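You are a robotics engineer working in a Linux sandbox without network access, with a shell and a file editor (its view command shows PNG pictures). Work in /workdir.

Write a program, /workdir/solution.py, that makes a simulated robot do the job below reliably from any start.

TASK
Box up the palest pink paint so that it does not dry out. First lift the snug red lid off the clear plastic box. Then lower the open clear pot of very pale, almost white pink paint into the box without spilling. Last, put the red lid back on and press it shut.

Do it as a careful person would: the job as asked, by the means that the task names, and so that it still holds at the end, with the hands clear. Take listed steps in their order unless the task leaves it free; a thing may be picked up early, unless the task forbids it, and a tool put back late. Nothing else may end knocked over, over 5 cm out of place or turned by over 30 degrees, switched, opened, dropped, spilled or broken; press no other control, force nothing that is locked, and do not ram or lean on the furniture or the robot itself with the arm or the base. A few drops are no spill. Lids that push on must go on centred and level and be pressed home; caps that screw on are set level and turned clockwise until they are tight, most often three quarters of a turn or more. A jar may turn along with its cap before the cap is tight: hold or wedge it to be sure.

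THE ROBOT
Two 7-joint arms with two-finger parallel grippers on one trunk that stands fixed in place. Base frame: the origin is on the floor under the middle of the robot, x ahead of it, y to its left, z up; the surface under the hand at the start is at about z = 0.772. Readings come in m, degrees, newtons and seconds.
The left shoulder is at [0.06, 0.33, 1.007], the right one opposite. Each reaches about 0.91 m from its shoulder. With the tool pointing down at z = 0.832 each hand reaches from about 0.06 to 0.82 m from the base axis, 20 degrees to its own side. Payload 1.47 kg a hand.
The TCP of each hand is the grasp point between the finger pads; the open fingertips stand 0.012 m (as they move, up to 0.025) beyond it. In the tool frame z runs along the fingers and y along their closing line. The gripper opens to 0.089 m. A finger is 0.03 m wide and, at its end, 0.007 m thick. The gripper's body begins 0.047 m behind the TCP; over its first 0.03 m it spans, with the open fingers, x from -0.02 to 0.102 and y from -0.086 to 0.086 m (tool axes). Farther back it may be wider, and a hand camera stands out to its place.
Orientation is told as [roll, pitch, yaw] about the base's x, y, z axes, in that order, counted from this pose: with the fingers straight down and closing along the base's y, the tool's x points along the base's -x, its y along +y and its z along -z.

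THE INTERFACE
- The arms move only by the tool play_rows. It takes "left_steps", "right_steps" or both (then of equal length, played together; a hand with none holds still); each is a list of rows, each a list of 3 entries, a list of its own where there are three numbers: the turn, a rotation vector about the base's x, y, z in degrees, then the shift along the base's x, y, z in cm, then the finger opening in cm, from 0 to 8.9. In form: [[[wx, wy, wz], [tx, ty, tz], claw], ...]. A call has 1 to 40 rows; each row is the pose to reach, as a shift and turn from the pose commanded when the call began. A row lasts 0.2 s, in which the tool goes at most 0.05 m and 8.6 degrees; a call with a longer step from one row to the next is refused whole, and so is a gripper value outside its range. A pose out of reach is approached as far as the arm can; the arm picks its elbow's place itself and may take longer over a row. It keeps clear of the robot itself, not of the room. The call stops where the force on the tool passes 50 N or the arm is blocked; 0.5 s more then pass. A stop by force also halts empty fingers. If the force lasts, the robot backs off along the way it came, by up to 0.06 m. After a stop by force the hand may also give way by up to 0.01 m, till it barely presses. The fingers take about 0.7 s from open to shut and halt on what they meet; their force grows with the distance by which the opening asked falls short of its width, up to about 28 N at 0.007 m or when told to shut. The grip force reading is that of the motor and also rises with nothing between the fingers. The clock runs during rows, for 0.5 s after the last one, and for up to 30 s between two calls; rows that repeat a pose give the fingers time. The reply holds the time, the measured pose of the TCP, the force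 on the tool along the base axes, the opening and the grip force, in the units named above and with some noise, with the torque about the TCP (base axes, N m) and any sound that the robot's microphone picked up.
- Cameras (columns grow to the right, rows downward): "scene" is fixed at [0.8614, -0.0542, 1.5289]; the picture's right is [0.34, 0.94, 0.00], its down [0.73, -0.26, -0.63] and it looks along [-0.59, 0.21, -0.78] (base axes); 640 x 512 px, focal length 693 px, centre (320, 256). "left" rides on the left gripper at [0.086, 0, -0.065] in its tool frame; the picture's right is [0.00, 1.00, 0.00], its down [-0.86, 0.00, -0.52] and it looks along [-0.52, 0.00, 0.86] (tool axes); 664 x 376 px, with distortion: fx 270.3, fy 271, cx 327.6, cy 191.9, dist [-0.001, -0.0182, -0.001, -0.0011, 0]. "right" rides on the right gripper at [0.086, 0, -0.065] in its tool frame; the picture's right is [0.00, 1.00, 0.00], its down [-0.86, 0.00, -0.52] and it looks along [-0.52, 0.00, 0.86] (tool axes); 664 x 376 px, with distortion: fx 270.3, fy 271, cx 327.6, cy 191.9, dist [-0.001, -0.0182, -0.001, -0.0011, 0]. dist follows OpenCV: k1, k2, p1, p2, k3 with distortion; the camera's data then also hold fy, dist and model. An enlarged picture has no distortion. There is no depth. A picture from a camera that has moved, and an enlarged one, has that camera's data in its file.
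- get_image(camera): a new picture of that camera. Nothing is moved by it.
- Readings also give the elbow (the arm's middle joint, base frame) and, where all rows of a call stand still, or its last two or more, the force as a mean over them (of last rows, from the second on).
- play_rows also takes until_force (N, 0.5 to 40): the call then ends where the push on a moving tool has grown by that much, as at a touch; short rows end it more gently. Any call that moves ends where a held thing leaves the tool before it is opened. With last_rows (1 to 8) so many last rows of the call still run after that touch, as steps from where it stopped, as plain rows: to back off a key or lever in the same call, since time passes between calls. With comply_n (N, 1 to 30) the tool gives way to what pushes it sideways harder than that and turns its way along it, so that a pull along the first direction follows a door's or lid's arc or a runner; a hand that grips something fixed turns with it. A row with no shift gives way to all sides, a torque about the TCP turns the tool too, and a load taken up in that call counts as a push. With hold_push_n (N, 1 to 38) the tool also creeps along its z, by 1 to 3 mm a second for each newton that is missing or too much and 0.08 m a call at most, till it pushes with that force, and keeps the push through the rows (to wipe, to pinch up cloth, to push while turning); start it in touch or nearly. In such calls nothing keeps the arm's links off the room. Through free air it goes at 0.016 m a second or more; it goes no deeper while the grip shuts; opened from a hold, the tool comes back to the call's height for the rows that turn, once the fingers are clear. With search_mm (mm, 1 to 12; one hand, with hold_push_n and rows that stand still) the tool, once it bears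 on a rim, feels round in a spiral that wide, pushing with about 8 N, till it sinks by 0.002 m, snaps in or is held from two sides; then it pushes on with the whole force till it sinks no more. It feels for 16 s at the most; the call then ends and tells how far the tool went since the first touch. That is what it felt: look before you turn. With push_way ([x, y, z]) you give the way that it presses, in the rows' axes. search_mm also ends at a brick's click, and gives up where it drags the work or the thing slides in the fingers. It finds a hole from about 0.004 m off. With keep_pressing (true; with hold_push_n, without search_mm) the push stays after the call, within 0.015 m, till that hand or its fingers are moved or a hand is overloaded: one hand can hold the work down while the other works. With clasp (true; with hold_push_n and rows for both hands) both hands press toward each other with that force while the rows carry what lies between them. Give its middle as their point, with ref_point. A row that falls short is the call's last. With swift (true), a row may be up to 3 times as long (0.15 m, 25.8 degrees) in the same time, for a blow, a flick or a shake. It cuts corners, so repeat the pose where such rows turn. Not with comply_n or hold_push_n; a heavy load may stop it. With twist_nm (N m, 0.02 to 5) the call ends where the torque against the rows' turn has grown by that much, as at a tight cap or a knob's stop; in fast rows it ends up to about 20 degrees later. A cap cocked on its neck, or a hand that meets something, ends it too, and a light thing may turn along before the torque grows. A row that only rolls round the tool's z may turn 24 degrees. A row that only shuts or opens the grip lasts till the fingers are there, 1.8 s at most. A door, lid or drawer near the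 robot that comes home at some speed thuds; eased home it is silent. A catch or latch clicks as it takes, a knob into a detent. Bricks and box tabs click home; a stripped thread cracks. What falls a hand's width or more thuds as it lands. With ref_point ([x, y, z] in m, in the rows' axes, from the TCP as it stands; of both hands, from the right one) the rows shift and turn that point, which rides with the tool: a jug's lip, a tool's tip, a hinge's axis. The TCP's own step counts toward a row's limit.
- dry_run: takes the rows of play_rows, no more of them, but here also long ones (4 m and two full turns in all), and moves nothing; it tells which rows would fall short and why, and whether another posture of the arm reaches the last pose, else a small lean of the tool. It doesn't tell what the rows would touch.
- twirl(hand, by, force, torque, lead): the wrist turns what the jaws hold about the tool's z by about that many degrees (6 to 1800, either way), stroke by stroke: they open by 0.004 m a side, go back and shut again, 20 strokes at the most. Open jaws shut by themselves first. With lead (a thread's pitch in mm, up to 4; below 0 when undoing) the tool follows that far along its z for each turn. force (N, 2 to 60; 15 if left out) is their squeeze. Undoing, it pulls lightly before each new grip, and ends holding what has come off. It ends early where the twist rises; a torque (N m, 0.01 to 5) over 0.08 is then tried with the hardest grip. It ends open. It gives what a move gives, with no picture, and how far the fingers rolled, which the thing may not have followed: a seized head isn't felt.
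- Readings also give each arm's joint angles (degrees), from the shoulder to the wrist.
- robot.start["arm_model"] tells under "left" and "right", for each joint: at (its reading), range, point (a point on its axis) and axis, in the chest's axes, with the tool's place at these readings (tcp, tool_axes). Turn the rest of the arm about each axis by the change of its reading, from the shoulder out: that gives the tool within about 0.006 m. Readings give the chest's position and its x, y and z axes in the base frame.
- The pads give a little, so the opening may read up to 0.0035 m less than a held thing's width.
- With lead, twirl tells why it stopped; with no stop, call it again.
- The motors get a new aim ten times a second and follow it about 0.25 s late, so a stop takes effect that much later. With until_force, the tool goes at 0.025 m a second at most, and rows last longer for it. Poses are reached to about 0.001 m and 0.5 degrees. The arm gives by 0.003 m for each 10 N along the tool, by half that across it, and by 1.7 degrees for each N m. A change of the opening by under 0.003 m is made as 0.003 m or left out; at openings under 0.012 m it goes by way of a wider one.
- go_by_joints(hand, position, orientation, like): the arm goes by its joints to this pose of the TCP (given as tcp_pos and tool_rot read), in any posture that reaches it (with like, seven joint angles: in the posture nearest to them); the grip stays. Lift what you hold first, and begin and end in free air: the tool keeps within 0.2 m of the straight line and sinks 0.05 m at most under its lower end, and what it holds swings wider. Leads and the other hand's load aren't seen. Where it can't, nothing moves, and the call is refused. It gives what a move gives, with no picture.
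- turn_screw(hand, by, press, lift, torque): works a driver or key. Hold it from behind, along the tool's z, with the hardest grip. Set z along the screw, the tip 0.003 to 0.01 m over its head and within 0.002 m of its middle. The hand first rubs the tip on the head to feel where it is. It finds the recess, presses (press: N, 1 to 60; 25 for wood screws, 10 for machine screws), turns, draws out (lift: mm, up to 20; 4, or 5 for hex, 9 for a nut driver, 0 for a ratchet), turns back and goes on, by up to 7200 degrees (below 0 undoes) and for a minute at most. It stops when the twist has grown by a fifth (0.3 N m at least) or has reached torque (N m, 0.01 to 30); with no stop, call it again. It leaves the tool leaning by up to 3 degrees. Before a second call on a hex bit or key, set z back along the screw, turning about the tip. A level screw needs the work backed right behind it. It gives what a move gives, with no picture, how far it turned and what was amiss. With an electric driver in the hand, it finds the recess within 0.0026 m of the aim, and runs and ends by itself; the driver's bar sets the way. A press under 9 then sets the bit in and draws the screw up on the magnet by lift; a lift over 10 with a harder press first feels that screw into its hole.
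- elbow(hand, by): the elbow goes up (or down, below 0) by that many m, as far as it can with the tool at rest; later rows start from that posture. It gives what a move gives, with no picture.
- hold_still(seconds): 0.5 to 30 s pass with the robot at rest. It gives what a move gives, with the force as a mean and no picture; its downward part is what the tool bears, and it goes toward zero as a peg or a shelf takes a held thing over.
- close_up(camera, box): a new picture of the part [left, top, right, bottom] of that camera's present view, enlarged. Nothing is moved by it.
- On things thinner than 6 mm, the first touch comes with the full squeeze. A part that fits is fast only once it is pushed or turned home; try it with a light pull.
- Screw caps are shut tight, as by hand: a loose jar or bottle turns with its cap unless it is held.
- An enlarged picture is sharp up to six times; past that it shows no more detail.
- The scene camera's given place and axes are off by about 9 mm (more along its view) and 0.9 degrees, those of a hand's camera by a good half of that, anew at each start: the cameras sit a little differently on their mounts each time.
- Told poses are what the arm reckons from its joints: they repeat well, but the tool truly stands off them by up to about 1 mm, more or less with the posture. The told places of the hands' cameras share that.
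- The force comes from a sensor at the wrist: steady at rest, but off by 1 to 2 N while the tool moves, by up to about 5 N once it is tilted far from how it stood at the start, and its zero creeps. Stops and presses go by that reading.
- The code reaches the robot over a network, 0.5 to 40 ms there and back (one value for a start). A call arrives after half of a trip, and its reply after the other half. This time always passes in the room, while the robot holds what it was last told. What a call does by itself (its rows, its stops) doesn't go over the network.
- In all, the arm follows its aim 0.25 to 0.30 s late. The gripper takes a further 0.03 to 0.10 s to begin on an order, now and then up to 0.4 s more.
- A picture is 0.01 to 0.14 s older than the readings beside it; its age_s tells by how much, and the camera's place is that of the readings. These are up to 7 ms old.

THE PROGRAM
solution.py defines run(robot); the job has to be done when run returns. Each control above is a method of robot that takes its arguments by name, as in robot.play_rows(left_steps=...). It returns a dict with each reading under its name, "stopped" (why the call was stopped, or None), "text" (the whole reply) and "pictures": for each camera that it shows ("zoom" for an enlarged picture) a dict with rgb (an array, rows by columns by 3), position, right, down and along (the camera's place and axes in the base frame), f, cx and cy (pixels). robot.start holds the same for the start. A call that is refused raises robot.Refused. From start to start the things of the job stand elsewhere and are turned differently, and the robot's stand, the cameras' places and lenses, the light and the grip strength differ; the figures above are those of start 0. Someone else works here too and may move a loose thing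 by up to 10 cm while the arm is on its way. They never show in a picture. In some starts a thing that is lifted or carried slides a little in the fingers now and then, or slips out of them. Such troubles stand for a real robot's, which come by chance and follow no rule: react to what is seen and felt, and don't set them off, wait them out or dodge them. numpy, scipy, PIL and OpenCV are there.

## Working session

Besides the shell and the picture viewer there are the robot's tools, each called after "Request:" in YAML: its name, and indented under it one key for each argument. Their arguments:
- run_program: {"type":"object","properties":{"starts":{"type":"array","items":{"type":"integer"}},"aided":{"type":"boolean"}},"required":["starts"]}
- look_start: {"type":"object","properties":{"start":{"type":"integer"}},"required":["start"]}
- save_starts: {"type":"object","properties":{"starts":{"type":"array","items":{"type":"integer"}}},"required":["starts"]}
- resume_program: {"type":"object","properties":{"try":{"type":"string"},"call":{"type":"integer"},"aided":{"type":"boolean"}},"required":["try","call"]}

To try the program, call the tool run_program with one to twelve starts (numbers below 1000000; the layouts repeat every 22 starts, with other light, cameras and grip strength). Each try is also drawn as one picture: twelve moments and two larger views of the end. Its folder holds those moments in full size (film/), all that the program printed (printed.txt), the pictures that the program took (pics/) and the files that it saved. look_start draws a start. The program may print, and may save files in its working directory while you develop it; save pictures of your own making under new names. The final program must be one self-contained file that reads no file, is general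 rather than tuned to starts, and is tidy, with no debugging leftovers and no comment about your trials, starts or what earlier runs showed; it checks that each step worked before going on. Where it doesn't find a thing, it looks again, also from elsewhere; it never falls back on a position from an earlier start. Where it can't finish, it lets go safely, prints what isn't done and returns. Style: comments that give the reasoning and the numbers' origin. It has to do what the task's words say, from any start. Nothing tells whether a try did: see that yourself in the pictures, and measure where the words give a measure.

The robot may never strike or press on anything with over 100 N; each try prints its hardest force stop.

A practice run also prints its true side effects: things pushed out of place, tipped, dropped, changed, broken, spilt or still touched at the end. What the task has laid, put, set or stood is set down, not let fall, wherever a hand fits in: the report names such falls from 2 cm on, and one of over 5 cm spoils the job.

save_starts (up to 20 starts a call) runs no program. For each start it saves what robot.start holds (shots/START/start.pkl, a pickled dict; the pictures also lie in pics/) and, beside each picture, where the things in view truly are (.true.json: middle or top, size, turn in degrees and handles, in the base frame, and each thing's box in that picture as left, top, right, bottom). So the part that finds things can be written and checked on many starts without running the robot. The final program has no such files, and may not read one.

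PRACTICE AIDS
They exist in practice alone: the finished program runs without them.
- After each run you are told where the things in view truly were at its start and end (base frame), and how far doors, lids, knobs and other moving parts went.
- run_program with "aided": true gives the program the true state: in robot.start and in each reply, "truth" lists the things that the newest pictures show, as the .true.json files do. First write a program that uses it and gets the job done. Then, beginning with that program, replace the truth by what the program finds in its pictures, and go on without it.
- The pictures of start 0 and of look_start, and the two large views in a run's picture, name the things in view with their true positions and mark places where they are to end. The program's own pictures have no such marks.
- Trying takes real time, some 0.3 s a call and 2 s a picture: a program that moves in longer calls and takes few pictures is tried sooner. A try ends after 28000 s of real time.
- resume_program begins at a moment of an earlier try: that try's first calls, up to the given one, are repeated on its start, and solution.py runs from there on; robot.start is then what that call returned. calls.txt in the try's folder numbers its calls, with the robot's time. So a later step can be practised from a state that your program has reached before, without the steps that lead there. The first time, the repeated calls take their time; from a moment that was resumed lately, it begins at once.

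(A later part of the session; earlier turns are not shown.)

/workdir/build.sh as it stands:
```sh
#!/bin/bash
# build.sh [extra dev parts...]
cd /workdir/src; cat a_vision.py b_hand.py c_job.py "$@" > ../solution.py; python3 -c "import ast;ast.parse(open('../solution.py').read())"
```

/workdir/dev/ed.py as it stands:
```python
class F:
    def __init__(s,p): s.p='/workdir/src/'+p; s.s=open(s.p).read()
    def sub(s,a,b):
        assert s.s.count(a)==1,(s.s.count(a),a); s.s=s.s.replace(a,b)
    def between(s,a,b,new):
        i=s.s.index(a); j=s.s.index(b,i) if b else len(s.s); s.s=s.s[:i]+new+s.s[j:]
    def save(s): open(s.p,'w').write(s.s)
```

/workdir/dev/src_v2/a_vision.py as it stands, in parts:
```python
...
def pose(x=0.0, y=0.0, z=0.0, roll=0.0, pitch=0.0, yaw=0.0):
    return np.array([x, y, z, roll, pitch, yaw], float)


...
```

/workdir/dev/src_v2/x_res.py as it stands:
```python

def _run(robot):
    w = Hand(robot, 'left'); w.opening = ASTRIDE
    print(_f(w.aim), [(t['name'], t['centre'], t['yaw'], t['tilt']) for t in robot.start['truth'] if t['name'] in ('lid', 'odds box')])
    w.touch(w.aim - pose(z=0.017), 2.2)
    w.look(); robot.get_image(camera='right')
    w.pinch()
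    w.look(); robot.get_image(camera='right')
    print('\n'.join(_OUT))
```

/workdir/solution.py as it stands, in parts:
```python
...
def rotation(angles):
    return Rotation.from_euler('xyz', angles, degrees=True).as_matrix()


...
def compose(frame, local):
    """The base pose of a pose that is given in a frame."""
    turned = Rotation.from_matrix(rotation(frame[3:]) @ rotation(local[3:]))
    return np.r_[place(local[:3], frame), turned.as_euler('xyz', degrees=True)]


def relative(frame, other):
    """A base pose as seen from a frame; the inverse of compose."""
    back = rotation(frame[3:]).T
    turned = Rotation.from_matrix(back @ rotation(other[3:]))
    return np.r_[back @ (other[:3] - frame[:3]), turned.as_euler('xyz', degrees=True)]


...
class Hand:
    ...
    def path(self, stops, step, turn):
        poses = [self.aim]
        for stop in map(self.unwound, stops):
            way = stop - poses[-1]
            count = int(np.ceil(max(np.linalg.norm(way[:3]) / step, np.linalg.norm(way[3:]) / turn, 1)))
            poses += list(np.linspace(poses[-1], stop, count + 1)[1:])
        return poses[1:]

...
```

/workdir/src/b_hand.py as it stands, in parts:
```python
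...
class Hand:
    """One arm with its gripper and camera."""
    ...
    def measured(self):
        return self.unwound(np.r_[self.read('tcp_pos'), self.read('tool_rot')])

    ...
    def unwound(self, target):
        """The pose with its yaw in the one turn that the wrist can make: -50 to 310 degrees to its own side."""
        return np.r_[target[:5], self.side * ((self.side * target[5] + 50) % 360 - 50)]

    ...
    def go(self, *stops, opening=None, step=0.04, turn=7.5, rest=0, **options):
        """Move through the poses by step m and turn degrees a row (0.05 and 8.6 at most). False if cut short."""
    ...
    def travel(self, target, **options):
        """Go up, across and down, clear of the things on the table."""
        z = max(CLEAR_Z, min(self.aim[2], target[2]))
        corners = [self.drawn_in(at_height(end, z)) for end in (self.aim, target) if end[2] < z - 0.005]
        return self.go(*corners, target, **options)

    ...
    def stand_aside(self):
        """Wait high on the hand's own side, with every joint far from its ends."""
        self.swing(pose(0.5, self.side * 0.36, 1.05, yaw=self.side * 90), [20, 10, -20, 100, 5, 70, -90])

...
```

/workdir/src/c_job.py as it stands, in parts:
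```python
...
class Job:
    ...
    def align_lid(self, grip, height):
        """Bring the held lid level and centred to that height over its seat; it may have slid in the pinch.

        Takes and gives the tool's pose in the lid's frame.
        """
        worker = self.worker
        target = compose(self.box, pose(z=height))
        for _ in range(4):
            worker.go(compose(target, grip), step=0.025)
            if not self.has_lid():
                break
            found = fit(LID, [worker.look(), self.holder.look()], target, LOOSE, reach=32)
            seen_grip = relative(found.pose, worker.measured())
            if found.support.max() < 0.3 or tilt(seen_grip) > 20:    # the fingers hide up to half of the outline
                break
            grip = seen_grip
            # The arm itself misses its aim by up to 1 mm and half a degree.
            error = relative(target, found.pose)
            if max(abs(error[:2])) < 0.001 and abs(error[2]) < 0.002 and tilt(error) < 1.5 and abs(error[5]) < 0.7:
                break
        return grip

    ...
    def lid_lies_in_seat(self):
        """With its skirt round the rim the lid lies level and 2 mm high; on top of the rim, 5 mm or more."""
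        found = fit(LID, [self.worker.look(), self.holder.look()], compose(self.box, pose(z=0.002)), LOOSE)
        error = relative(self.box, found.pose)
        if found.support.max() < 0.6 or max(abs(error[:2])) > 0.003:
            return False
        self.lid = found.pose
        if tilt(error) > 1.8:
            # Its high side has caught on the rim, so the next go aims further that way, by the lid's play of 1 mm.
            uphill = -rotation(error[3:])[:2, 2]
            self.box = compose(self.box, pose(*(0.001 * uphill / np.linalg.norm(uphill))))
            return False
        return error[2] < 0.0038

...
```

```bash
cd /workdir; grep -v RIM /tmp/r59.txt | cut -c1-175 | awk '/worker/ || ($0 ~ /both/)' | sed -n 1,75p | cut -c1-60,110-175; ls runs/059_start3320; sed -n 122,142p runs/059_start3320/calls.txt | cut -c1-220
```

```text
059_start3311 worker left box [483.7  -0.9 832.4   0.0   0.1
127 both [  0.1   0.4  25.7   3.2  -0.2   0.1] [0.72 0.72]   [  0.0   0.6  25.9   2.9  -0.5   0.1] [0.84]
132 both [ -0.1   0.2  27.6   0.3  -0.0   0.2] [0.72 0.7 ]   [ -0.2   0.6  27.8  -0.1  -0.4   0.3] [0.81]
145 both [  0.0   0.3   1.2   0.2   0.0  -0.1] [0.88 0.99]   [ -0.0   0.2   1.2   0.3  -0.0  -0.2] [0.98]
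158 both [  0.1  -0.1   0.1   0.3  -0.0  -0.2] [0.87 0.99]   [ -0.0  -0.1   0.1   0.3  -0.1  -0.2] [0.99]
059_start3312 worker left box [581.8  -1.0 831.1   0.0   0.0
129 both [ -0.5  -0.7  28.1   0.2   0.2  -0.1] [0.77 0.68]   [ -0.9  -0.1  28.3  -0.5  -0.1  -0.1] [0.75]
134 both [ -0.7   0.4  13.0  -0.4  -0.1  -0.1] [0.76 0.74]   [ -0.8   0.5  12.9  -0.6   0.0  -0.2] [0.77]
142 both [  0.3   0.1   1.3   0.4   0.0  -0.1] [0.84 0.95]  [  0.2   0.0   1.3   0.5   0.0  -0.1] [0.97]
059_start3313 worker left box [530.7 -51.9 831.3   0.0   0.1
130 both [ -8.2 -30.2 -13.0  10.8 -18.2  22.7] [0.1  0.33]   [ -7.2 -27.3  -9.9  12.2 -13.2  17.7] [0.35]
179 both [  0.2  -1.2  27.8   0.2  -0.3   0.2] [0.68 0.66]   [ -0.0  -0.4  27.9  -0.6  -0.4   0.4] [0.8]
184 both [ -0.0   0.4  27.7  -0.1   0.2  -0.3] [0.74 0.66]  [ -0.2   1.0  27.9  -0.6  -0.0  -0.1] [0.83]
189 both [ -0.4   0.4  12.6  -0.6   0.4  -0.5] [0.53 0.73]   [ -0.4   0.7  12.6  -0.7   0.3  -0.2] [0.79]
197 both [ -0.1  -0.4   1.3   0.2   0.0  -0.2] [0.86 0.99]   [ -0.1  -0.4   1.3   0.3  -0.0  -0.2] [0.99]
209 both [  0.1  -0.5   0.2   0.2   0.0  -0.3] [0.62 0.97]   [  0.1  -0.5   0.1   0.3  -0.0  -0.3] [0.98]
059_start3314 worker right box [532.0  50.6 831.5  -0.0   0.
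155 both [ -0.0 -17.3  17.7  14.6   0.4   0.2] [0.49 0.37]   [  0.6 -13.1  18.0   9.7   0.2  -0.2] [0.45]
160 both [ -1.2 -19.5  17.9  16.1  -0.4  -0.2] [0.55 0.31]   [ -1.0 -18.6  18.1  14.3   0.3   0.3] [0.34]
165 both [ -1.3 -18.8   0.4  20.2   0.6   0.7] [0.43 0.42]   [ -0.6 -16.5  -0.4  16.6   0.1   0.4] [0.47]
173 both [  1.0 -20.0   5.5   0.2   4.3   0.3] [0.88 0.85]   [  1.1 -19.8   5.5   0.1   4.3   0.3] [0.85]
197 both [ -0.6 -13.8   6.5 -10.0   0.0   0.0] [0.92 0.88]   [ -0.5 -13.9   6.4  -9.8  -0.0   0.1] [0.92]
218 both [ -3.1 -20.2   8.9  10.6  -0.3   0.1] [0.48 0.38]   [ -1.5 -16.8   8.9   5.5   0.2   0.6] [0.47]
224 both [ -5.2 -18.6  17.2  15.0  -0.3  -0.6] [0.57 0.26]   [ -2.3 -22.0  20.1  12.5   3.8   4.3] [0.25]
229 both [ -3.1 -16.6  -1.1  18.2   0.0   0.4] [0.36 0.47]   [ -1.6 -14.3  -1.8  14.8  -0.6  -0.1] [0.46]
236 both [ -1.8 -17.4   7.3  -6.3  -3.0   0.4] [0.92 0.97]   [ -1.8 -17.2   7.4  -6.6  -3.1   0.5] [0.98]
276 both [ -0.7 -13.8   6.4  -9.7  -0.0   0.1] [0.89 0.94]   [ -0.7 -13.8   6.5  -9.7  -0.0   0.2] [0.92]
297 both [ -2.4 -19.9   8.6  10.6  -1.2  -1.5] [0.42 0.4 ]   [ -0.4 -16.6   9.9   4.0   0.2   0.2] [0.48]
303 both [ -2.9 -20.0  18.0  14.1   0.6   0.6] [0.51 0.36]   [ -2.2 -19.7  17.9  13.8   0.6   0.4] [0.38]
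308 both [ -3.9 -19.6   0.5  19.1   0.4   0.8] [0.46 0.43]   [ -1.0 -16.3  -0.7  14.3  -0.6   0.0] [0.49]
315 both [ -0.1 -19.6   1.3  -0.0   0.0   0.0] [0.92 0.91]   [ -0.2 -19.7   1.3   0.0   0.0   0.0] [0.92]
328 both [ -0.3 -19.8   0.1   0.5   0.0   0.0] [0.89 0.84]   [ -0.5 -19.6   0.1   0.1  -0.0   0.1] [0.86]
059_start3315 worker left box [480.4  -0.7 831.8   0.0   0.0
127 both [  0.1  -0.4  28.2   0.5   0.1  -0.5] [0.76 0.64]   [  0.3   0.3  28.3  -0.2  -0.0  -0.4] [0.77]
132 both [ -0.0   0.3  12.8  -0.5   0.1  -0.2] [0.78 0.76]   [ -0.1   0.6  12.7  -0.7   0.1  -0.1] [0.75]
140 both [ -0.2  -0.1   1.3   0.4  -0.1  -0.1] [0.91 0.97]   [ -0.3   0.0   1.3   0.1  -0.1  -0.1] [0.98]
152 both [  0.1  -0.0   0.1   0.2  -0.1  -0.0] [0.88 0.94]   [ -0.1  -0.0   0.0   0.2  -0.1  -0.1] [0.99]
059_start3316 worker left box [531.1 -50.2 831.3   0.0   0.1
129 both [  0.3  -0.3  26.6   0.4  -0.0   0.3] [0.79 0.64]   [  0.3   0.4  26.6  -0.4  -0.3   0.2] [0.77]
134 both [ -0.4   0.9  12.1  -0.5  -0.3  -0.4] [0.8  0.74]   [ -0.4   1.1  12.1  -0.9  -0.4  -0.4] [0.79]
142 both [ -0.1   0.2   1.2   0.4   0.1  -0.3] [0.92 0.98]   [ -0.0   0.4   1.2   0.1   0.1  -0.2] [0.98]
154 both [  0.0   0.1   0.1  -0.1   0.0  -0.2] [0.75 0.96]   [  0.0  -0.1   0.0   0.1   0.0  -0.3] [0.97]
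059_start3317 worker left box [530.2 -49.0 832.0   0.0   0.1
129 both [ -0.2  -1.0  28.4   0.4  -0.2   0.0] [0.78 0.57]   [ -0.8  -0.3  28.6  -0.5  -0.5  -0.2] [0.82]
134 both [ -0.2  -0.2  27.7  -0.3  -0.1  -0.1] [0.71 0.61]  [ -0.5   0.4  27.9  -0.9  -0.4  -0.1] [0.78]
147 both [ -0.2   0.1   1.3   0.4   0.1  -0.3] [0.86 0.9 ]  [ -0.3   0.2   1.4   0.2   0.0  -0.2] [0.89]
160 both [  0.1  -0.0   0.1   0.3   0.1  -0.2] [0.86 0.96]   [ -0.1  -0.0   0.1   0.3   0.0  -0.2] [0.97]
059_start3318 worker left box [481.0  -1.1 831.0   0.0   0.0
129 both [  0.2   0.4  23.9   3.8   0.1  -0.3] [0.8 0.8]  W  -1.8   4.7  24.5  -0.4   0.0  -0.4] [0.88]
134 both [  0.3  -0.4  27.8   0.1   0.2  -0.3] [0.81 0.71]   [ -0.8   2.5  28.1  -2.5   0.1  -0.5] [0.83]
147 both [  0.3  -0.5   1.1  -0.1   0.1   0.1] [0.93 0.81]   [ -0.0  -0.7   1.1   0.2   0.1   0.1] [0.86]
161 both [  0.1   0.1  -0.1  -0.3   0.1   0.0] [0.57 0.86]   [ -0.1  -0.3  -0.2   0.3   0.0  -0.1] [0.92]
059_start3319 worker left box [530.4   0.1 831.6   0.0   0.1
128 both [ -1.0   0.1  28.3   0.4   0.2  -0.6] [0.8  0.66]   [ -0.8   1.4  28.5  -0.7   0.0  -0.6] [0.79]
133 both [ -0.0   0.0  12.7   0.2  -0.4  -0.2] [0.51 0.66]   [  0.0   0.9  12.8  -0.8  -0.4   0.1] [0.77]
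141 both [  0.1  -0.1   1.2   0.6   0.1  -0.4] [0.9  0.95]   [  0.0   0.3   1.2   0.2   0.0  -0.2] [0.92]
154 both [  0.4  -0.7   0.0   1.2   0.1  -0.3] [0.88 0.9 ]   [ -0.1  -0.1   0.1   0.2  -0.0  -0.3] [0.99]
059_start3320 worker right box [580.4  48.7 831.0  -0.0   0.
130 both [ -1.4   0.3  28.2  -0.3  -0.1  -0.1] [0.75 0.63]   [ -1.6  -0.2  28.3   0.3  -0.3  -0.1] [0.81]
135 both [ -1.4  -0.5  27.8  -0.0   0.2   0.5] [0.65 0.69]   [ -1.5  -0.9  27.9   0.5   0.0   0.4] [0.79]
146 both [ -1.3  -0.5  27.8  -0.1   0.2   0.5] [0.67 0.67]   [ -1.5  -1.0  27.9   0.5   0.1   0.4] [0.8]
151 both [ -1.1  -1.0  13.1   1.6  -0.1   0.6] [0.48 0.76]   [ -1.3  -1.3  13.2   1.9  -0.2   0.4] [0.79]
157 both [ -1.0  -0.1  13.0  -0.1   0.2   0.0] [0.54 0.77]   [ -1.2  -0.4  13.0   0.2   0.1  -0.1] [0.81]
162 both [ -1.1  -0.1  13.0  -0.1   0.2   0.1] [0.54 0.77]   [ -1.2  -0.4  13.0   0.2   0.1  -0.1] [0.81]
167 both [ -1.0  -0.1  13.0  -0.1   0.2   0.1] [0.55 0.79]   [ -1.1  -0.4  13.0   0.1   0.1  -0.1] [0.81]
175 both [ -1.2  -0.0   5.4  -0.1  -4.3   0.2] [0.83 0.94]   [ -1.3  -0.1   5.4   0.2  -4.3   0.2] [0.94]
214 both [ -1.0   0.5  26.5   3.7  -0.8  -0.1] [0.36 0.88]   [ -1.0   0.4  26.4   3.8  -0.7  -0.1] [0.88]
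220 both [  0.8   0.5  27.2   0.0   0.1   0.1] [0.35 0.84]  [  0.8   0.5  27.2   0.1   0.1   0.1] [0.84]
225 both [  0.7   0.6  12.2  -0.9   0.9   0.1] [0.61 0.56]   [  0.4   0.2  11.8   0.1   0.6  -0.2] [0.8]
232 both [  1.4   1.3   7.3  -6.2   3.2  -0.2] [0.47 0.85]   [  1.1   1.5   7.3  -6.4   3.1  -0.1] [0.91]
288 both [  0.4  -0.8  28.2  -0.5  -0.4  -0.4] [0.64 0.69]   [ -0.1  -1.6  28.2   0.4  -0.5  -0.4] [0.82]
293 both [ -0.5  -1.5  12.4   1.1   0.2   0.2] [0.67 0.8 ]   [ -0.6  -1.6  12.4   1.2   0.2   0.2] [0.82]
301 both [ -0.1  -0.1   1.2   0.1   0.1   0.0] [0.85 0.96]   [ -0.1  -0.2   1.2   0.3  -0.0   0.0] [0.94]
059_start3321 worker left box [530.6 -49.6 832.0   0.0   0.1
128 both [ -1.1  -0.3  28.1   0.3  -0.0  -1.0] [0.77 0.7 ]   [ -1.1   0.2  28.1  -0.3  -0.1  -1.0] [0.8]
calls.txt
film
film.png
pics
printed.txt
solution.py
122 155.2 s hold_still
123 155.3 s get_image
124 156.2 s play_rows
125 157.2 s hold_still
126 157.3 s get_image
127 158.3 s hold_still
128 158.3 s get_image
129 159.3 s play_rows
130 160.3 s hold_still
131 160.4 s get_image
132 161.4 s hold_still
133 161.4 s get_image
134 162.4 s play_rows
135 163.4 s hold_still
136 163.5 s get_image
137 164.5 s hold_still
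138 164.5 s get_image
139 165.5 s play_rows
140 166.5 s hold_still
141 166.5 s get_image
142 167.6 s hold_still
```

```bash
cd /workdir; grep -n "align_lid\|lay_lid_on\|lid_lies" runs/060_start3320/trace.txt runs/060_start3306/trace.txt | cut -d: -f3- | cut -c1-200; cat src/x_res.py src/x_step.py src/x_bias.py
```

```text
103 138.9 lay_lid_on r [579.8 142.8 886.5 0.0 2.9 -179.3] F [0.4, -0.3, 0.4] w 0.012    
104 140.7 align_lid r [581.0 4.6 887.9 -0.3 -0.1 -179.4] F [0.0, 0.2, 0.1] w 0.012    
      fit align_lid 23 LID [579.7 48.5 858.6 -0.3 -0.3 0.5] vs guess [-0.9 -0.3 -0.1 -0.1 -0.5 -0.0] [0.73 0.75] 
109 143.7 align_lid r [581.4 5.0 873.7 -0.4 -0.6 -179.4] F [0.3, 0.0, 0.2] w 0.012    
      fit align_lid 25 LID [580.1 48.1 843.7 0.5 0.4 0.7] vs guess [-0.4 -0.7 -0.0 0.7 0.3 0.2] [0.56 0.76] 
114 147.1 lay_lid_on r [581.2 5.9 864.4 0.3 -0.4 -179.4] F [0.8, 0.2, 0.1] w 0.012    
      fit lid_lies_in_seat 27 LID [580.7 48.6 831.9 -0.1 0.1 0.6] vs guess [0.3 -0.2 -0.8 0.1 0.0 0.0] [0.86 0.94] 
101 137.8 lay_lid_on l [478.1 -144.2 885.1 -0.1 3.2 179.8] F [0.2, 0.5, -0.7] w 0.012    
102 139.6 align_lid l [480.9 -7.2 890.3 0.3 0.0 179.7] F [-0.3, -0.1, -0.7] w 0.012    
      fit align_lid 23 LID [479.9 -51.6 860.5 -0.0 -0.1 -0.5] vs guess [-1.1 -0.7 0.5 0.2 -0.2 -0.4] [0.76 0.68] 
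107 142.7 align_lid l [482.9 -7.0 890.5 0.4 -0.7 179.8] F [-0.1, 0.4, -0.4] w 0.012    
      fit align_lid 25 LID [481.3 -51.3 860.5 -0.2 0.6 -0.6] vs guess [0.2 -0.5 0.5 0.0 0.6 -0.4] [0.79 0.68] 
112 145.8 align_lid l [482.5 -6.9 875.2 0.4 -0.5 179.7] F [1.0, 0.5, 0.0] w 0.012    
      fit align_lid 27 LID [481.0 -51.7 844.9 -0.5 0.4 -0.6] vs guess [-0.1 -0.8 -0.1 -0.3 0.4 -0.4] [0.78 0.78] 
117 149.2 lay_lid_on l [482.1 -7.7 871.8 0.5 -0.5 179.7] F [-0.5, 0.5, 1.8] w 0.012 STOP stopped in row 3 (left hand): the force on th   
      fit lid_lies_in_seat 29 LID [481.4 -50.7 833.2 -0.0 0.1 -0.0] vs guess [0.4 0.2 -0.8 0.1 0.1 0.1] [0.88 0.99] 

def _run(robot):
    print(robot.start['stopped']); print(robot.start['text'][:1500])
    robot.get_image(camera='left'); robot.get_image(camera='right')


def _show(tag, rep):
    T = {t['name'][:3]: t for t in rep.get('truth') or [] if t['name'] in ('odds box', 'pot of pale pink paint')}
    print(tag, rep['time_s'], 'R', rep['right_tcp_pos'], rep['right_tool_rot'], 'F', rep['right_ft_force'], 'w', rep['right_gripper_width'], rep['right_grasp_force'],
          'L', rep['left_tcp_pos'], rep['left_ft_force'], [(k, t['centre'], t['yaw'], t['tilt']) for k, t in T.items()], (rep.get('stopped') or '')[:60])


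def run(robot):
    h = Hand(robot, 'right'); h.opening = SHUT
    _show('start', robot.start)
    P = h.path([pose(0.590, 0.048, 0.8857, pitch=15, yaw=-90)], 0.012, 4.7)
    print(len(P))
    parts = SPLIT(P)
    for part in parts:
        h.reply = robot.play_rows(**h.rows(part)); h.aim = part[-1]
        _show('row', h.reply)
        if h.reply['stopped']: break

# ---- staged error in the box's place before the first lay
_lay0, _bias = Job.lay_lid_on, []
_run0 = _run
def _run(robot):
    r = np.random.default_rng(int(abs(robot.start['left_tcp_pos'][0]) * 1e4 + abs(robot.start['right_tcp_pos'][1]) * 1e6))
    _bias[:] = [[(0, 0.0018), (0, -0.0025), (-0.002, 0.001), (0.0025, 0)][r.integers(4)]]; _run0(robot)
def lay_lid_on(self):
    if _bias:
        x, y = _bias.pop(); self.box = self.box + pose(x, self.worker.side * y); _p('   INJECT bias', x, y, self.worker.name)
    _p('      BOX', _f(self.box))
    return _lay0(self)
Job.lay_lid_on = lay_lid_on
```

```bash
cd /workdir; cp -r src dev/src_v3; cat > src/x_miss.py <<'E'


def run(robot):
    np.set_printoptions(suppress=True, precision=1, linewidth=200)
    hands = [Hand(robot, 'left'), Hand(robot, 'right')]
    for hand in sorted(hands, key=lambda hand: -hand.side * hand.aim[1]):
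        hand.stand_aside()
    R = {k: [] for k in 'ABCD'}
    for h in hands:
        for x, y in ((0.58, -0.005), (0.53, 0.045), (0.48, 0.09), (0.53, -0.005), (0.58, 0.045), (0.48, -0.005)):
            base = pose(x, h.side * y, 0.90, yaw=180)
            def miss(t): return 1000 * (h.measured() - h.unwound(t))[:3]
            def settle(t, n=3):
                for k in range(n):
                    m = miss(t)
                    if max(abs(m[:2])) < 0.3: return k
                    h.go(h.aim - pose(*(m[:2] / 1000)))
                return n
            for s in 'ABCD':
                h.travel(base + pose(y=h.side * 0.135, z=0.028))
                h.go(base + pose(z=0.028), step=0.025)
                out = [miss(base + pose(z=0.028))]
                k = 0
                if s == 'D':
                    k = settle(base + pose(z=0.028))
                    h.go(h.aim - pose(z=0.015))
                else:
                    h.go(base + pose(z=0.013))
                out.append(miss(base + pose(z=0.013)))
                if s in 'BD': k += settle(base + pose(z=0.013))
                if s == 'C':
                    m = miss(base + pose(z=0.013)); h.go(h.aim - pose(*(m[:2] / 1000), 0.001)); k = 1
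                out.append(miss(base + pose(z=0.013)))
                m = miss(base) / 1000 * (s == 'C')
                h.go(h.aim - pose(m[0], m[1], 0.003), step=0.003)
                out.append(miss(base + pose(z=0.010)))
                R[s].append(out[-1])
                if s in 'AB': print(h.name[0], x, y, s, k, *out)
        h.stand_aside()
    for s in R: print(s, 'rms', np.sqrt(np.mean(np.square(R[s]), 0)).round(2).tolist(), 'max', np.max(np.abs(R[s]), 0).round(2).tolist())
E
./build.sh x_miss.py
```

```text
(no output)
```

Request:
run_program:
  starts: [3320]

```text
start 3320: the program ran to its end; ended at 333 s after 279 calls; force stops 0; side effects: none; picture: runs/061_start3320/film.png
truly, at the start (base frame, m): odds box middle [0.58, 0.05, 0.802], turned 0.0 degrees; pot of pale pink paint middle [0.723, -0.071, 0.799], turned -159.0 degrees; lid middle [0.58, 0.05, 0.831], turned 0.0 degrees
truly, at the end (base frame, m): odds box middle [0.58, 0.05, 0.802], turned 0.0 degrees; pot of pale pink paint middle [0.723, -0.071, 0.799], turned -159.0 degrees; finished canvas middle [0.62, 0.48, 0.756], turned -99.0 degrees; lid middle [0.58, 0.05, 0.831], turned 0.0 degrees; rinse jar middle [0.81, -0.245, 0.822], turned -90.0 degrees; pot of cobalt paint middle [0.781, 0.486, 0.775], turned -131.0 degrees; canvas middle [0.835, -0.4, 0.78], turned -88.0 degrees
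l 0.58 -0.005 A 0 [0.3 0.8 0.3] [-0.1 -0.2  0.8] [-0.1 -0.2  0.8] [-0.2  0.3  0.3]
l 0.58 -0.005 B 0 [-0.3  0.   0.3] [ 0.2 -0.2  1.3] [ 0.2 -0.2  1.3] [-0.2  0.   0.9]
l 0.53 0.045 A 0 [0.3 0.2 0.6] [0.8 0.  1. ] [0.8 0.  1. ] [-0.3  0.7  0.2]
l 0.53 0.045 B 3 [0.6 0.  0.5] [0.4 0.4 1.4] [-0.4 -0.2  0.2] [0.1 0.7 0.9]
l 0.48 0.09 A 0 [ 0.5 -0.2  0.1] [-0.1  0.3  0.7] [-0.1  0.3  0.7] [-0.1  0.1  0.7]
l 0.48 0.09 B 3 [0.2 0.1 0.3] [0.2 0.8 0.4] [ 0.1 -0.5  0.5] [0.6 0.1 0.5]
l 0.53 -0.005 A 0 [-0.4 -0.2  0.1] [0.7 0.2 1.2] [0.7 0.2 1.2] [0.  0.9 0.5]
l 0.53 -0.005 B 3 [0.4 0.3 0.7] [0.3 0.5 1.3] [0.2 0.5 1. ] [0.4 0.7 0.8]
l 0.58 0.045 A 0 [0.7 0.  0.9] [-0.1  0.4  0.5] [-0.1  0.4  0.5] [0.  0.4 0. ]
l 0.58 0.045 B 1 [0.7 0.7 0.7] [0.4 0.4 1.6] [-0.3 -0.2  0.3] [0.1 0.2 0. ]
l 0.48 -0.005 A 0 [ 0.5 -0.4  0.8] [0.  0.  1.1] [0.  0.  1.1] [-0.3 -0.1  0.4]
l 0.48 -0.005 B 3 [-0.1 -0.4  0.5] [-0.8  0.1  0.9] [-0.3 -0.1  0.4] [-0.2 -0.2  0.8]
r 0.58 -0.005 A 0 [0.1 0.2 0.1] [0.1 0.1 1.3] [0.1 0.1 1.3] [ 0.1  0.1 -0.2]
r 0.58 -0.005 B 0 [ 0.   0.  -0.1] [0.1 0.1 1.4] [0.1 0.1 1.4] [-0.1 -0.2 -0.2]
r 0.53 0.045 A 0 [0.1 0.1 0. ] [-0.1  0.   0.1] [-0.1  0.   0.1] [-0.5  0.4  0.2]
r 0.53 0.045 B 3 [ 0.   0.3 -0.1] [-0.3  0.5  0. ] [-0.3  0.2  0. ] [ 0.4 -0.2 -0.1]
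r 0.48 0.09 A 0 [ 0.5  0.1 -0.6] [0.2 0.5 0.2] [0.2 0.5 0.2] [-0.1  0.4 -0.5]
r 0.48 0.09 B 2 [-0.2  0.1  0. ] [-0.4  0.3  0.5] [-0.3  0.2 -0.5] [-0.2  0.1  0.3]
r 0.53 -0.005 A 0 [-0.1 -0.2  0.3] [-0.6  0.5  0.3] [-0.6  0.5  0.3] [-0.4  0.2 -0.4]
r 0.53 -0.005 B 2 [-0.2 -0.9  0.2] [0.1 0.4 0.4] [-0.2  0.3  0. ] [ 0.   0.7 -0.1]
r 0.58 0.045 A 0 [-0.5  0.  -0.4] [0.2 0.5 0.3] [0.2 0.5 0.3] [-0.6 -0.2 -0.3]
r 0.58 0.045 B 0 [ 0.   0.3 -0.5] [-0.1  0.2  1. ] [-0.1  0.2  1. ] [ 0.1  0.2 -0.3]
r 0.48 -0.005 A 0 [ 0.2  0.9 -0.3] [-0.2  0.6 -0.5] [-0.2  0.6 -0.5] [0.3 0.6 0. ]
r 0.48 -0.005 B 3 [ 0.1  0.2 -0.4] [-0.6 -0.1  0.6] [-0.2  0.5  0.1] [-0.3  0.4  0.3]
A rms [0.3, 0.44, 0.37] max [0.6, 0.9, 0.7]
B rms [0.28, 0.39, 0.54] max [0.6, 0.7, 0.9]
C rms [0.41, 0.55, 0.91] max [0.8, 1.2, 1.7]
D rms [0.44, 0.4, 0.43] max [1.1, 0.7, 0.7]
```

```bash
cd /workdir; python3 - <<'E'
import sys; sys.path.insert(0,'dev')
from ed import F
f=F('c_job.py')
f.sub("""            seen_grip = relative(found.pose, worker.measured())
""","""            # The arm misses its aim by up to 1 mm and half a degree, partly by chance; half of that is allowed for.
            seen_grip = relative(found.pose, (worker.measured() + worker.aim) / 2)
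""")
f.sub("""            # The arm itself misses its aim by up to 1 mm and half a degree.
""","")
f.sub("""            # Its high side has caught on the rim, so the next go aims further that way, by the lid's play of 1 mm.
            uphill = -rotation(error[3:])[:2, 2]
            self.box = compose(self.box, pose(*(0.001 * uphill / np.linalg.norm(uphill))))
""","""            # Its high side has caught on the rim, so the seat lies that way from it by over the lid's play of 1 mm.
            uphill = -rotation(error[3:])[:2, 2]
            uphill /= np.linalg.norm(uphill)
            self.box = compose(self.box, pose(*(uphill * max(error[:2] @ uphill + 0.0012, 0))))
""")
f.save()
E
diff dev/src_v3/c_job.py src/c_job.py; ./build.sh; awk 'length>120' solution.py; md5sum solution.py; tail -5 solution.py
```

```text
366c366,367
<             seen_grip = relative(found.pose, worker.measured())
---
>             # The arm misses its aim by up to 1 mm and half a degree, partly by chance; half of that is allowed for.
>             seen_grip = relative(found.pose, (worker.measured() + worker.aim) / 2)
370d370
<             # The arm itself misses its aim by up to 1 mm and half a degree.
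399c399
<             # Its high side has caught on the rim, so the next go aims further that way, by the lid's play of 1 mm.
---
>             # Its high side has caught on the rim, so the seat lies that way from it by over the lid's play of 1 mm.
401c401,402
<             self.box = compose(self.box, pose(*(0.001 * uphill / np.linalg.norm(uphill))))
---
>             uphill /= np.linalg.norm(uphill)
>             self.box = compose(self.box, pose(*(uphill * max(error[:2] @ uphill + 0.0012, 0))))
ae4438da521989c6af17e50ef9944dd2  solution.py
            steps.pop(0)
        print('Done: the pot is in the box and the lid is shut.')
    except (Unfinished, robot.Refused) as reason:
        print(f'Stopped: {reason}. Not done: {"; ".join(name for name, _ in steps)}.')
    job.let_go()
```

Request:
run_program:
  starts: [4400,4401,4402,4403,4404,4405,4406,4407,4408,4409,4410]

```text
start 4400: the program ran to its end; ended at 174 s after 135 calls; force stops 0; side effects: none; picture: runs/062_start4400/film.png
truly, at the start (base frame, m): odds box middle [0.48, 0.05, 0.802], turned 0.0 degrees; pot of pale pink paint middle [0.59, 0.218, 0.799], turned 125.0 degrees; lid middle [0.48, 0.05, 0.831], turned 0.0 degrees; finished canvas middle [0.52, 0.48, 0.756], turned -99.0 degrees; pot of violet paint middle [0.721, 0.169, 0.799], turned -139.0 degrees
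truly, at the end (base frame, m): odds box middle [0.481, 0.051, 0.802], turned -1.0 degrees; pot of pale pink paint middle [0.493, 0.05, 0.803], turned 125.0 degrees; lid middle [0.481, 0.051, 0.831], turned -1.0 degrees; finished canvas middle [0.52, 0.48, 0.756], turned -99.0 degrees; pot of cobalt paint middle [0.681, 0.486, 0.775], turned -131.0 degrees; pot of violet paint middle [0.721, 0.169, 0.799], turned -139.0 degrees; pot of cobalt paint middle [0.767, 0.401, 0.775], turned -141.0 degrees; pot of violet paint middle [0.727, 0.005, 0.799], turned -143.0 degrees; pot of cobalt paint middle [0.763, 0.487, 0.775], turned -109.0 degrees; pot of violet paint middle [0.781, 0.112, 0.855], turned -121.0 degrees; pot of violet paint middle [0.798, 0.186, 0.799], turned -137.0 degrees; cup of sky blue paint middle [0.749, 0.583, 0.775], turned -126.0 degrees; pot lid middle [0.781, 0.111, 0.822], turned -125.0 degrees; pot of violet paint middle [0.781, 0.111, 0.799], turned -125.0 degrees
Done: the pot is in the box and the lid is shut.

start 4401: the program ran to its end; ended at 178 s after 140 calls; force stops 0; side effects: none; picture: runs/062_start4401/film.png
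truly, at the start (base frame, m): odds box middle [0.53, -0.05, 0.802], turned 0.0 degrees; pot of pale pink paint middle [0.661, -0.171, 0.799], turned -147.0 degrees; lid middle [0.53, -0.05, 0.831], turned 0.0 degrees; finished canvas middle [0.57, 0.38, 0.756], turned -99.0 degrees; pot of violet paint middle [0.771, 0.069, 0.799], turned -139.0 degrees; rinse jar middle [0.76, -0.345, 0.822], turned -90.0 degrees
truly, at the end (base frame, m): odds box middle [0.53, -0.051, 0.802], turned 0.0 degrees; lid middle [0.53, -0.051, 0.831], turned 0.0 degrees; rinse jar middle [0.76, -0.345, 0.822], turned -90.0 degrees; pot of violet paint middle [0.777, -0.095, 0.799], turned -143.0 degrees; pot of violet paint middle [0.771, 0.069, 0.799], turned -139.0 degrees; canvas middle [0.785, -0.5, 0.78], turned -88.0 degrees; pot of violet paint middle [0.831, 0.012, 0.855], turned -121.0 degrees; pot lid middle [0.831, 0.011, 0.822], turned -125.0 degrees; pot of violet paint middle [0.831, 0.011, 0.799], turned -125.0 degrees
Done: the pot is in the box and the lid is shut.

start 4402: the program ran to its end; ended at 176 s after 140 calls; force stops 0; side effects: none; picture: runs/062_start4402/film.png
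truly, at the start (base frame, m): odds box middle [0.53, -0.05, 0.802], turned 0.0 degrees; pot of pale pink paint middle [0.679, -0.132, 0.799], turned 1.0 degrees; lid middle [0.53, -0.05, 0.831], turned 0.0 degrees; rinse jar middle [0.76, -0.345, 0.822], turned -90.0 degrees
truly, at the end (base frame, m): odds box middle [0.53, -0.051, 0.802], turned 0.0 degrees; lid middle [0.53, -0.051, 0.831], turned 0.0 degrees; rinse jar middle [0.76, -0.345, 0.822], turned -90.0 degrees; pot of violet paint middle [0.777, -0.095, 0.799], turned -143.0 degrees; pot of violet paint middle [0.771, 0.069, 0.799], turned -139.0 degrees; canvas middle [0.785, -0.5, 0.78], turned -88.0 degrees; pot of violet paint middle [0.831, 0.012, 0.855], turned -121.0 degrees; pot lid middle [0.831, 0.011, 0.822], turned -125.0 degrees; pot of violet paint middle [0.831, 0.011, 0.799], turned -125.0 degrees
Done: the pot is in the box and the lid is shut.

start 4403: the program ran to its end; ended at 205 s after 164 calls; force stops 0; side effects: none; picture: runs/062_start4403/film.png
truly, at the start (base frame, m): odds box middle [0.58, 0.0, 0.802], turned 0.0 degrees; pot of pale pink paint middle [0.635, -0.114, 0.799], turned -95.0 degrees; lid middle [0.58, 0.0, 0.831], turned 0.0 degrees; finished canvas middle [0.62, 0.43, 0.756], turned -99.0 degrees
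truly, at the end (base frame, m): odds box middle [0.58, 0.0, 0.802], turned 0.0 degrees; lid middle [0.58, 0.0, 0.831], turned 0.0 degrees; pot of violet paint middle [0.827, -0.045, 0.799], turned -143.0 degrees; rinse jar middle [0.81, -0.295, 0.822], turned -90.0 degrees; pot of violet paint middle [0.821, 0.119, 0.799], turned -139.0 degrees; pot of violet paint middle [0.881, 0.062, 0.855], turned -121.0 degrees; pot lid middle [0.881, 0.061, 0.822], turned -125.0 degrees; canvas middle [0.835, -0.45, 0.78], turned -88.0 degrees; pot of violet paint middle [0.881, 0.061, 0.799], turned -125.0 degrees
Done: the pot is in the box and the lid is shut.

start 4404: the program ran to its end; ended at 182 s after 140 calls; force stops 0; side effects: none; picture: runs/062_start4404/film.png
truly, at the start (base frame, m): odds box middle [0.58, 0.0, 0.802], turned 0.0 degrees; pot of pale pink paint middle [0.67, 0.111, 0.799], turned 0.0 degrees; lid middle [0.58, 0.0, 0.831], turned 0.0 degrees
truly, at the end (base frame, m): odds box middle [0.581, 0.002, 0.802], turned -1.0 degrees; pot of pale pink paint middle [0.593, 0.001, 0.803], turned 0.0 degrees; lid middle [0.581, 0.002, 0.831], turned -1.0 degrees; finished canvas middle [0.62, 0.43, 0.756], turned -99.0 degrees; pot of violet paint middle [0.827, -0.045, 0.799], turned -143.0 degrees; pot of violet paint middle [0.821, 0.119, 0.799], turned -139.0 degrees; pot of cobalt paint middle [0.781, 0.436, 0.775], turned -131.0 degrees; pot of violet paint middle [0.881, 0.062, 0.855], turned -121.0 degrees; pot lid middle [0.881, 0.061, 0.822], turned -125.0 degrees; pot of violet paint middle [0.881, 0.061, 0.799], turned -125.0 degrees
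Done: the pot is in the box and the lid is shut.

start 4405: the program ran to its end; ended at 286 s after 259 calls; force stops 0; side effects: none; picture: runs/062_start4405/film.png
truly, at the start (base frame, m): odds box middle [0.53, 0.0, 0.802], turned 0.0 degrees; pot of pale pink paint middle [0.67, -0.013, 0.799], turned 1.0 degrees; lid middle [0.53, 0.0, 0.831], turned 0.0 degrees; rinse jar middle [0.76, -0.295, 0.822], turned -90.0 degrees
truly, at the end (base frame, m): odds box middle [0.529, 0.0, 0.802], turned 0.0 degrees; lid middle [0.529, 0.0, 0.831], turned 0.0 degrees; rinse jar middle [0.76, -0.295, 0.822], turned -90.0 degrees; pot of violet paint middle [0.777, -0.045, 0.799], turned -143.0 degrees; pot of violet paint middle [0.771, 0.119, 0.799], turned -139.0 degrees; canvas middle [0.785, -0.45, 0.78], turned -88.0 degrees; pot of violet paint middle [0.831, 0.062, 0.855], turned -121.0 degrees; pot lid middle [0.831, 0.061, 0.822], turned -125.0 degrees; pot of violet paint middle [0.831, 0.061, 0.799], turned -125.0 degrees
Done: the pot is in the box and the lid is shut.

start 4406: the program ran to its end; ended at 175 s after 134 calls; force stops 0; side effects: none; picture: runs/062_start4406/film.png
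truly, at the start (base frame, m): odds box middle [0.48, -0.05, 0.802], turned 0.0 degrees; pot of pale pink paint middle [0.558, 0.06, 0.799], turned 139.0 degrees; lid middle [0.48, -0.05, 0.831], turned 0.0 degrees; finished canvas middle [0.52, 0.38, 0.756], turned -99.0 degrees; pot of violet paint middle [0.721, 0.069, 0.799], turned -139.0 degrees; rinse jar middle [0.71, -0.345, 0.822], turned -90.0 degrees; pot of violet paint middle [0.727, -0.095, 0.799], turned -143.0 degrees; pot of violet paint middle [0.781, 0.012, 0.855], turned -121.0 degrees; pot of cobalt paint middle [0.681, 0.386, 0.775], turned -131.0 degrees; pot lid middle [0.781, 0.011, 0.822], turned -125.0 degrees
truly, at the end (base frame, m): odds box middle [0.48, -0.05, 0.802], turned 0.0 degrees; lid middle [0.48, -0.05, 0.831], turned 0.0 degrees; finished canvas middle [0.52, 0.38, 0.756], turned -99.0 degrees; pot of cobalt paint middle [0.681, 0.386, 0.775], turned -131.0 degrees; pot of cobalt paint middle [0.763, 0.387, 0.775], turned -109.0 degrees; pot of violet paint middle [0.727, -0.095, 0.799], turned -143.0 degrees; pot of cobalt paint middle [0.767, 0.301, 0.775], turned -141.0 degrees; cup of sky blue paint middle [0.749, 0.483, 0.775], turned -126.0 degrees; pot of violet paint middle [0.721, 0.069, 0.799], turned -139.0 degrees; sheet of paper middle [0.5, 0.64, 0.748], its own corners [[0.421, 0.741, 0.748], [0.432, 0.531, 0.749], [0.58, 0.539, 0.748], [0.569, 0.749, 0.748]], 100% lying open; pot of violet paint middle [0.781, 0.012, 0.855], turned -121.0 degrees; cup of sky blue paint middle [0.808, 0.568, 0.831], turned -121.0 degrees; pot lid middle [0.781, 0.011, 0.822], turned -125.0 degrees; pot of violet paint middle [0.781, 0.011, 0.799], turned -125.0 degrees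; cup of sky blue paint middle [0.824, 0.472, 0.775], turned -124.0 degrees; cup lid middle [0.808, 0.568, 0.801], turned 49.0 degrees
Done: the pot is in the box and the lid is shut.

start 4407: the program ran to its end; ended at 183 s after 140 calls; force stops 0; side effects: none; picture: runs/062_start4407/film.png
truly, at the start (base frame, m): odds box middle [0.48, 0.0, 0.802], turned 0.0 degrees; pot of pale pink paint middle [0.573, 0.203, 0.799], turned -14.0 degrees; lid middle [0.48, 0.0, 0.831], turned 0.0 degrees
truly, at the end (base frame, m): odds box middle [0.481, 0.0, 0.802], turned 0.0 degrees; pot of pale pink paint middle [0.493, 0.0, 0.803], turned -14.0 degrees; lid middle [0.481, 0.0, 0.831], turned 0.0 degrees; finished canvas middle [0.52, 0.43, 0.756], turned -99.0 degrees; pot of cobalt paint middle [0.681, 0.436, 0.775], turned -131.0 degrees; pot of cobalt paint middle [0.767, 0.351, 0.775], turned -141.0 degrees; pot of violet paint middle [0.727, -0.045, 0.799], turned -143.0 degrees; pot of cobalt paint middle [0.763, 0.437, 0.775], turned -109.0 degrees; pot of violet paint middle [0.721, 0.119, 0.799], turned -139.0 degrees; cup of sky blue paint middle [0.749, 0.533, 0.775], turned -126.0 degrees; pot of violet paint middle [0.781, 0.062, 0.855], turned -121.0 degrees; pot lid middle [0.781, 0.061, 0.822], turned -125.0 degrees; pot of violet paint middle [0.781, 0.061, 0.799], turned -125.0 degrees; sheet of paper middle [0.5, 0.69, 0.748], its own corners [[0.421, 0.791, 0.748], [0.432, 0.581, 0.749], [0.58, 0.589, 0.748], [0.569, 0.799, 0.748]], 100% lying open
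Done: the pot is in the box and the lid is shut.

start 4408: the program ran to its end; ended at 175 s after 136 calls; force stops 0; side effects: none; picture: runs/062_start4408/film.png
truly, at the start (base frame, m): odds box middle [0.48, 0.0, 0.802], turned 0.0 degrees; pot of pale pink paint middle [0.573, 0.15, 0.799], turned -51.0 degrees; lid middle [0.48, 0.0, 0.831], turned 0.0 degrees; rinse jar middle [0.71, -0.295, 0.822], turned -90.0 degrees; pot of violet paint middle [0.727, -0.045, 0.799], turned -143.0 degrees
truly, at the end (base frame, m): odds box middle [0.481, 0.0, 0.802], turned 0.0 degrees; lid middle [0.481, 0.0, 0.831], turned 0.0 degrees; finished canvas middle [0.52, 0.43, 0.756], turned -99.0 degrees; pot of cobalt paint middle [0.681, 0.436, 0.775], turned -131.0 degrees; pot of cobalt paint middle [0.767, 0.351, 0.775], turned -141.0 degrees; pot of violet paint middle [0.727, -0.045, 0.799], turned -143.0 degrees; pot of cobalt paint middle [0.763, 0.437, 0.775], turned -109.0 degrees; pot of violet paint middle [0.721, 0.119, 0.799], turned -139.0 degrees; cup of sky blue paint middle [0.749, 0.533, 0.775], turned -126.0 degrees; pot of violet paint middle [0.781, 0.062, 0.855], turned -121.0 degrees; pot lid middle [0.781, 0.061, 0.822], turned -125.0 degrees; pot of violet paint middle [0.781, 0.061, 0.799], turned -125.0 degrees; sheet of paper middle [0.5, 0.69, 0.748], its own corners [[0.421, 0.791, 0.748], [0.432, 0.581, 0.749], [0.58, 0.589, 0.748], [0.569, 0.799, 0.748]], 100% lying open
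Done: the pot is in the box and the lid is shut.

start 4409: the program ran to its end; ended at 192 s after 150 calls; force stops 0; side effects: none; picture: runs/062_start4409/film.png
truly, at the start (base frame, m): odds box middle [0.48, 0.0, 0.802], turned 0.0 degrees; pot of pale pink paint middle [0.521, 0.14, 0.799], turned 106.0 degrees; lid middle [0.48, 0.0, 0.831], turned 0.0 degrees
truly, at the end (base frame, m): odds box middle [0.48, 0.001, 0.802], turned 0.0 degrees; lid middle [0.48, 0.001, 0.831], turned 0.0 degrees; finished canvas middle [0.52, 0.43, 0.756], turned -99.0 degrees; pot of cobalt paint middle [0.681, 0.436, 0.775], turned -131.0 degrees; pot of cobalt paint middle [0.767, 0.352, 0.775], turned -141.0 degrees; pot of violet paint middle [0.727, -0.045, 0.799], turned -143.0 degrees; pot of cobalt paint middle [0.763, 0.437, 0.775], turned -109.0 degrees; pot of violet paint middle [0.721, 0.119, 0.799], turned -139.0 degrees; cup of sky blue paint middle [0.749, 0.533, 0.775], turned -126.0 degrees; pot of violet paint middle [0.781, 0.062, 0.855], turned -121.0 degrees; pot lid middle [0.781, 0.061, 0.822], turned -125.0 degrees; pot of violet paint middle [0.781, 0.061, 0.799], turned -125.0 degrees; sheet of paper middle [0.5, 0.69, 0.748], its own corners [[0.421, 0.791, 0.748], [0.432, 0.581, 0.749], [0.579, 0.589, 0.748], [0.568, 0.799, 0.748]], 100% lying open
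Done: the pot is in the box and the lid is shut.

start 4410: the program ran to its end; ended at 226 s after 193 calls; force stops 0; side effects: none; picture: runs/062_start4410/film.png
truly, at the start (base frame, m): odds box middle [0.48, 0.0, 0.802], turned 0.0 degrees; pot of pale pink paint middle [0.584, 0.161, 0.799], turned -112.0 degrees; lid middle [0.48, 0.0, 0.831], turned 0.0 degrees
truly, at the end (base frame, m): odds box middle [0.481, 0.0, 0.802], turned 0.0 degrees; lid middle [0.481, 0.0, 0.831], turned 0.0 degrees; finished canvas middle [0.52, 0.43, 0.756], turned -99.0 degrees; pot of cobalt paint middle [0.681, 0.436, 0.775], turned -131.0 degrees; pot of cobalt paint middle [0.767, 0.352, 0.775], turned -141.0 degrees; pot of violet paint middle [0.727, -0.045, 0.799], turned -143.0 degrees; pot of cobalt paint middle [0.763, 0.437, 0.775], turned -109.0 degrees; pot of violet paint middle [0.721, 0.119, 0.799], turned -139.0 degrees; cup of sky blue paint middle [0.749, 0.533, 0.775], turned -126.0 degrees; pot of violet paint middle [0.781, 0.062, 0.855], turned -121.0 degrees; pot lid middle [0.781, 0.061, 0.822], turned -125.0 degrees; pot of violet paint middle [0.781, 0.061, 0.799], turned -125.0 degrees; sheet of paper middle [0.5, 0.69, 0.748], its own corners [[0.421, 0.791, 0.748], [0.432, 0.581, 0.749], [0.579, 0.589, 0.748], [0.568, 0.799, 0.748]], 100% lying open
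Done: the pot is in the box and the lid is shut.
```

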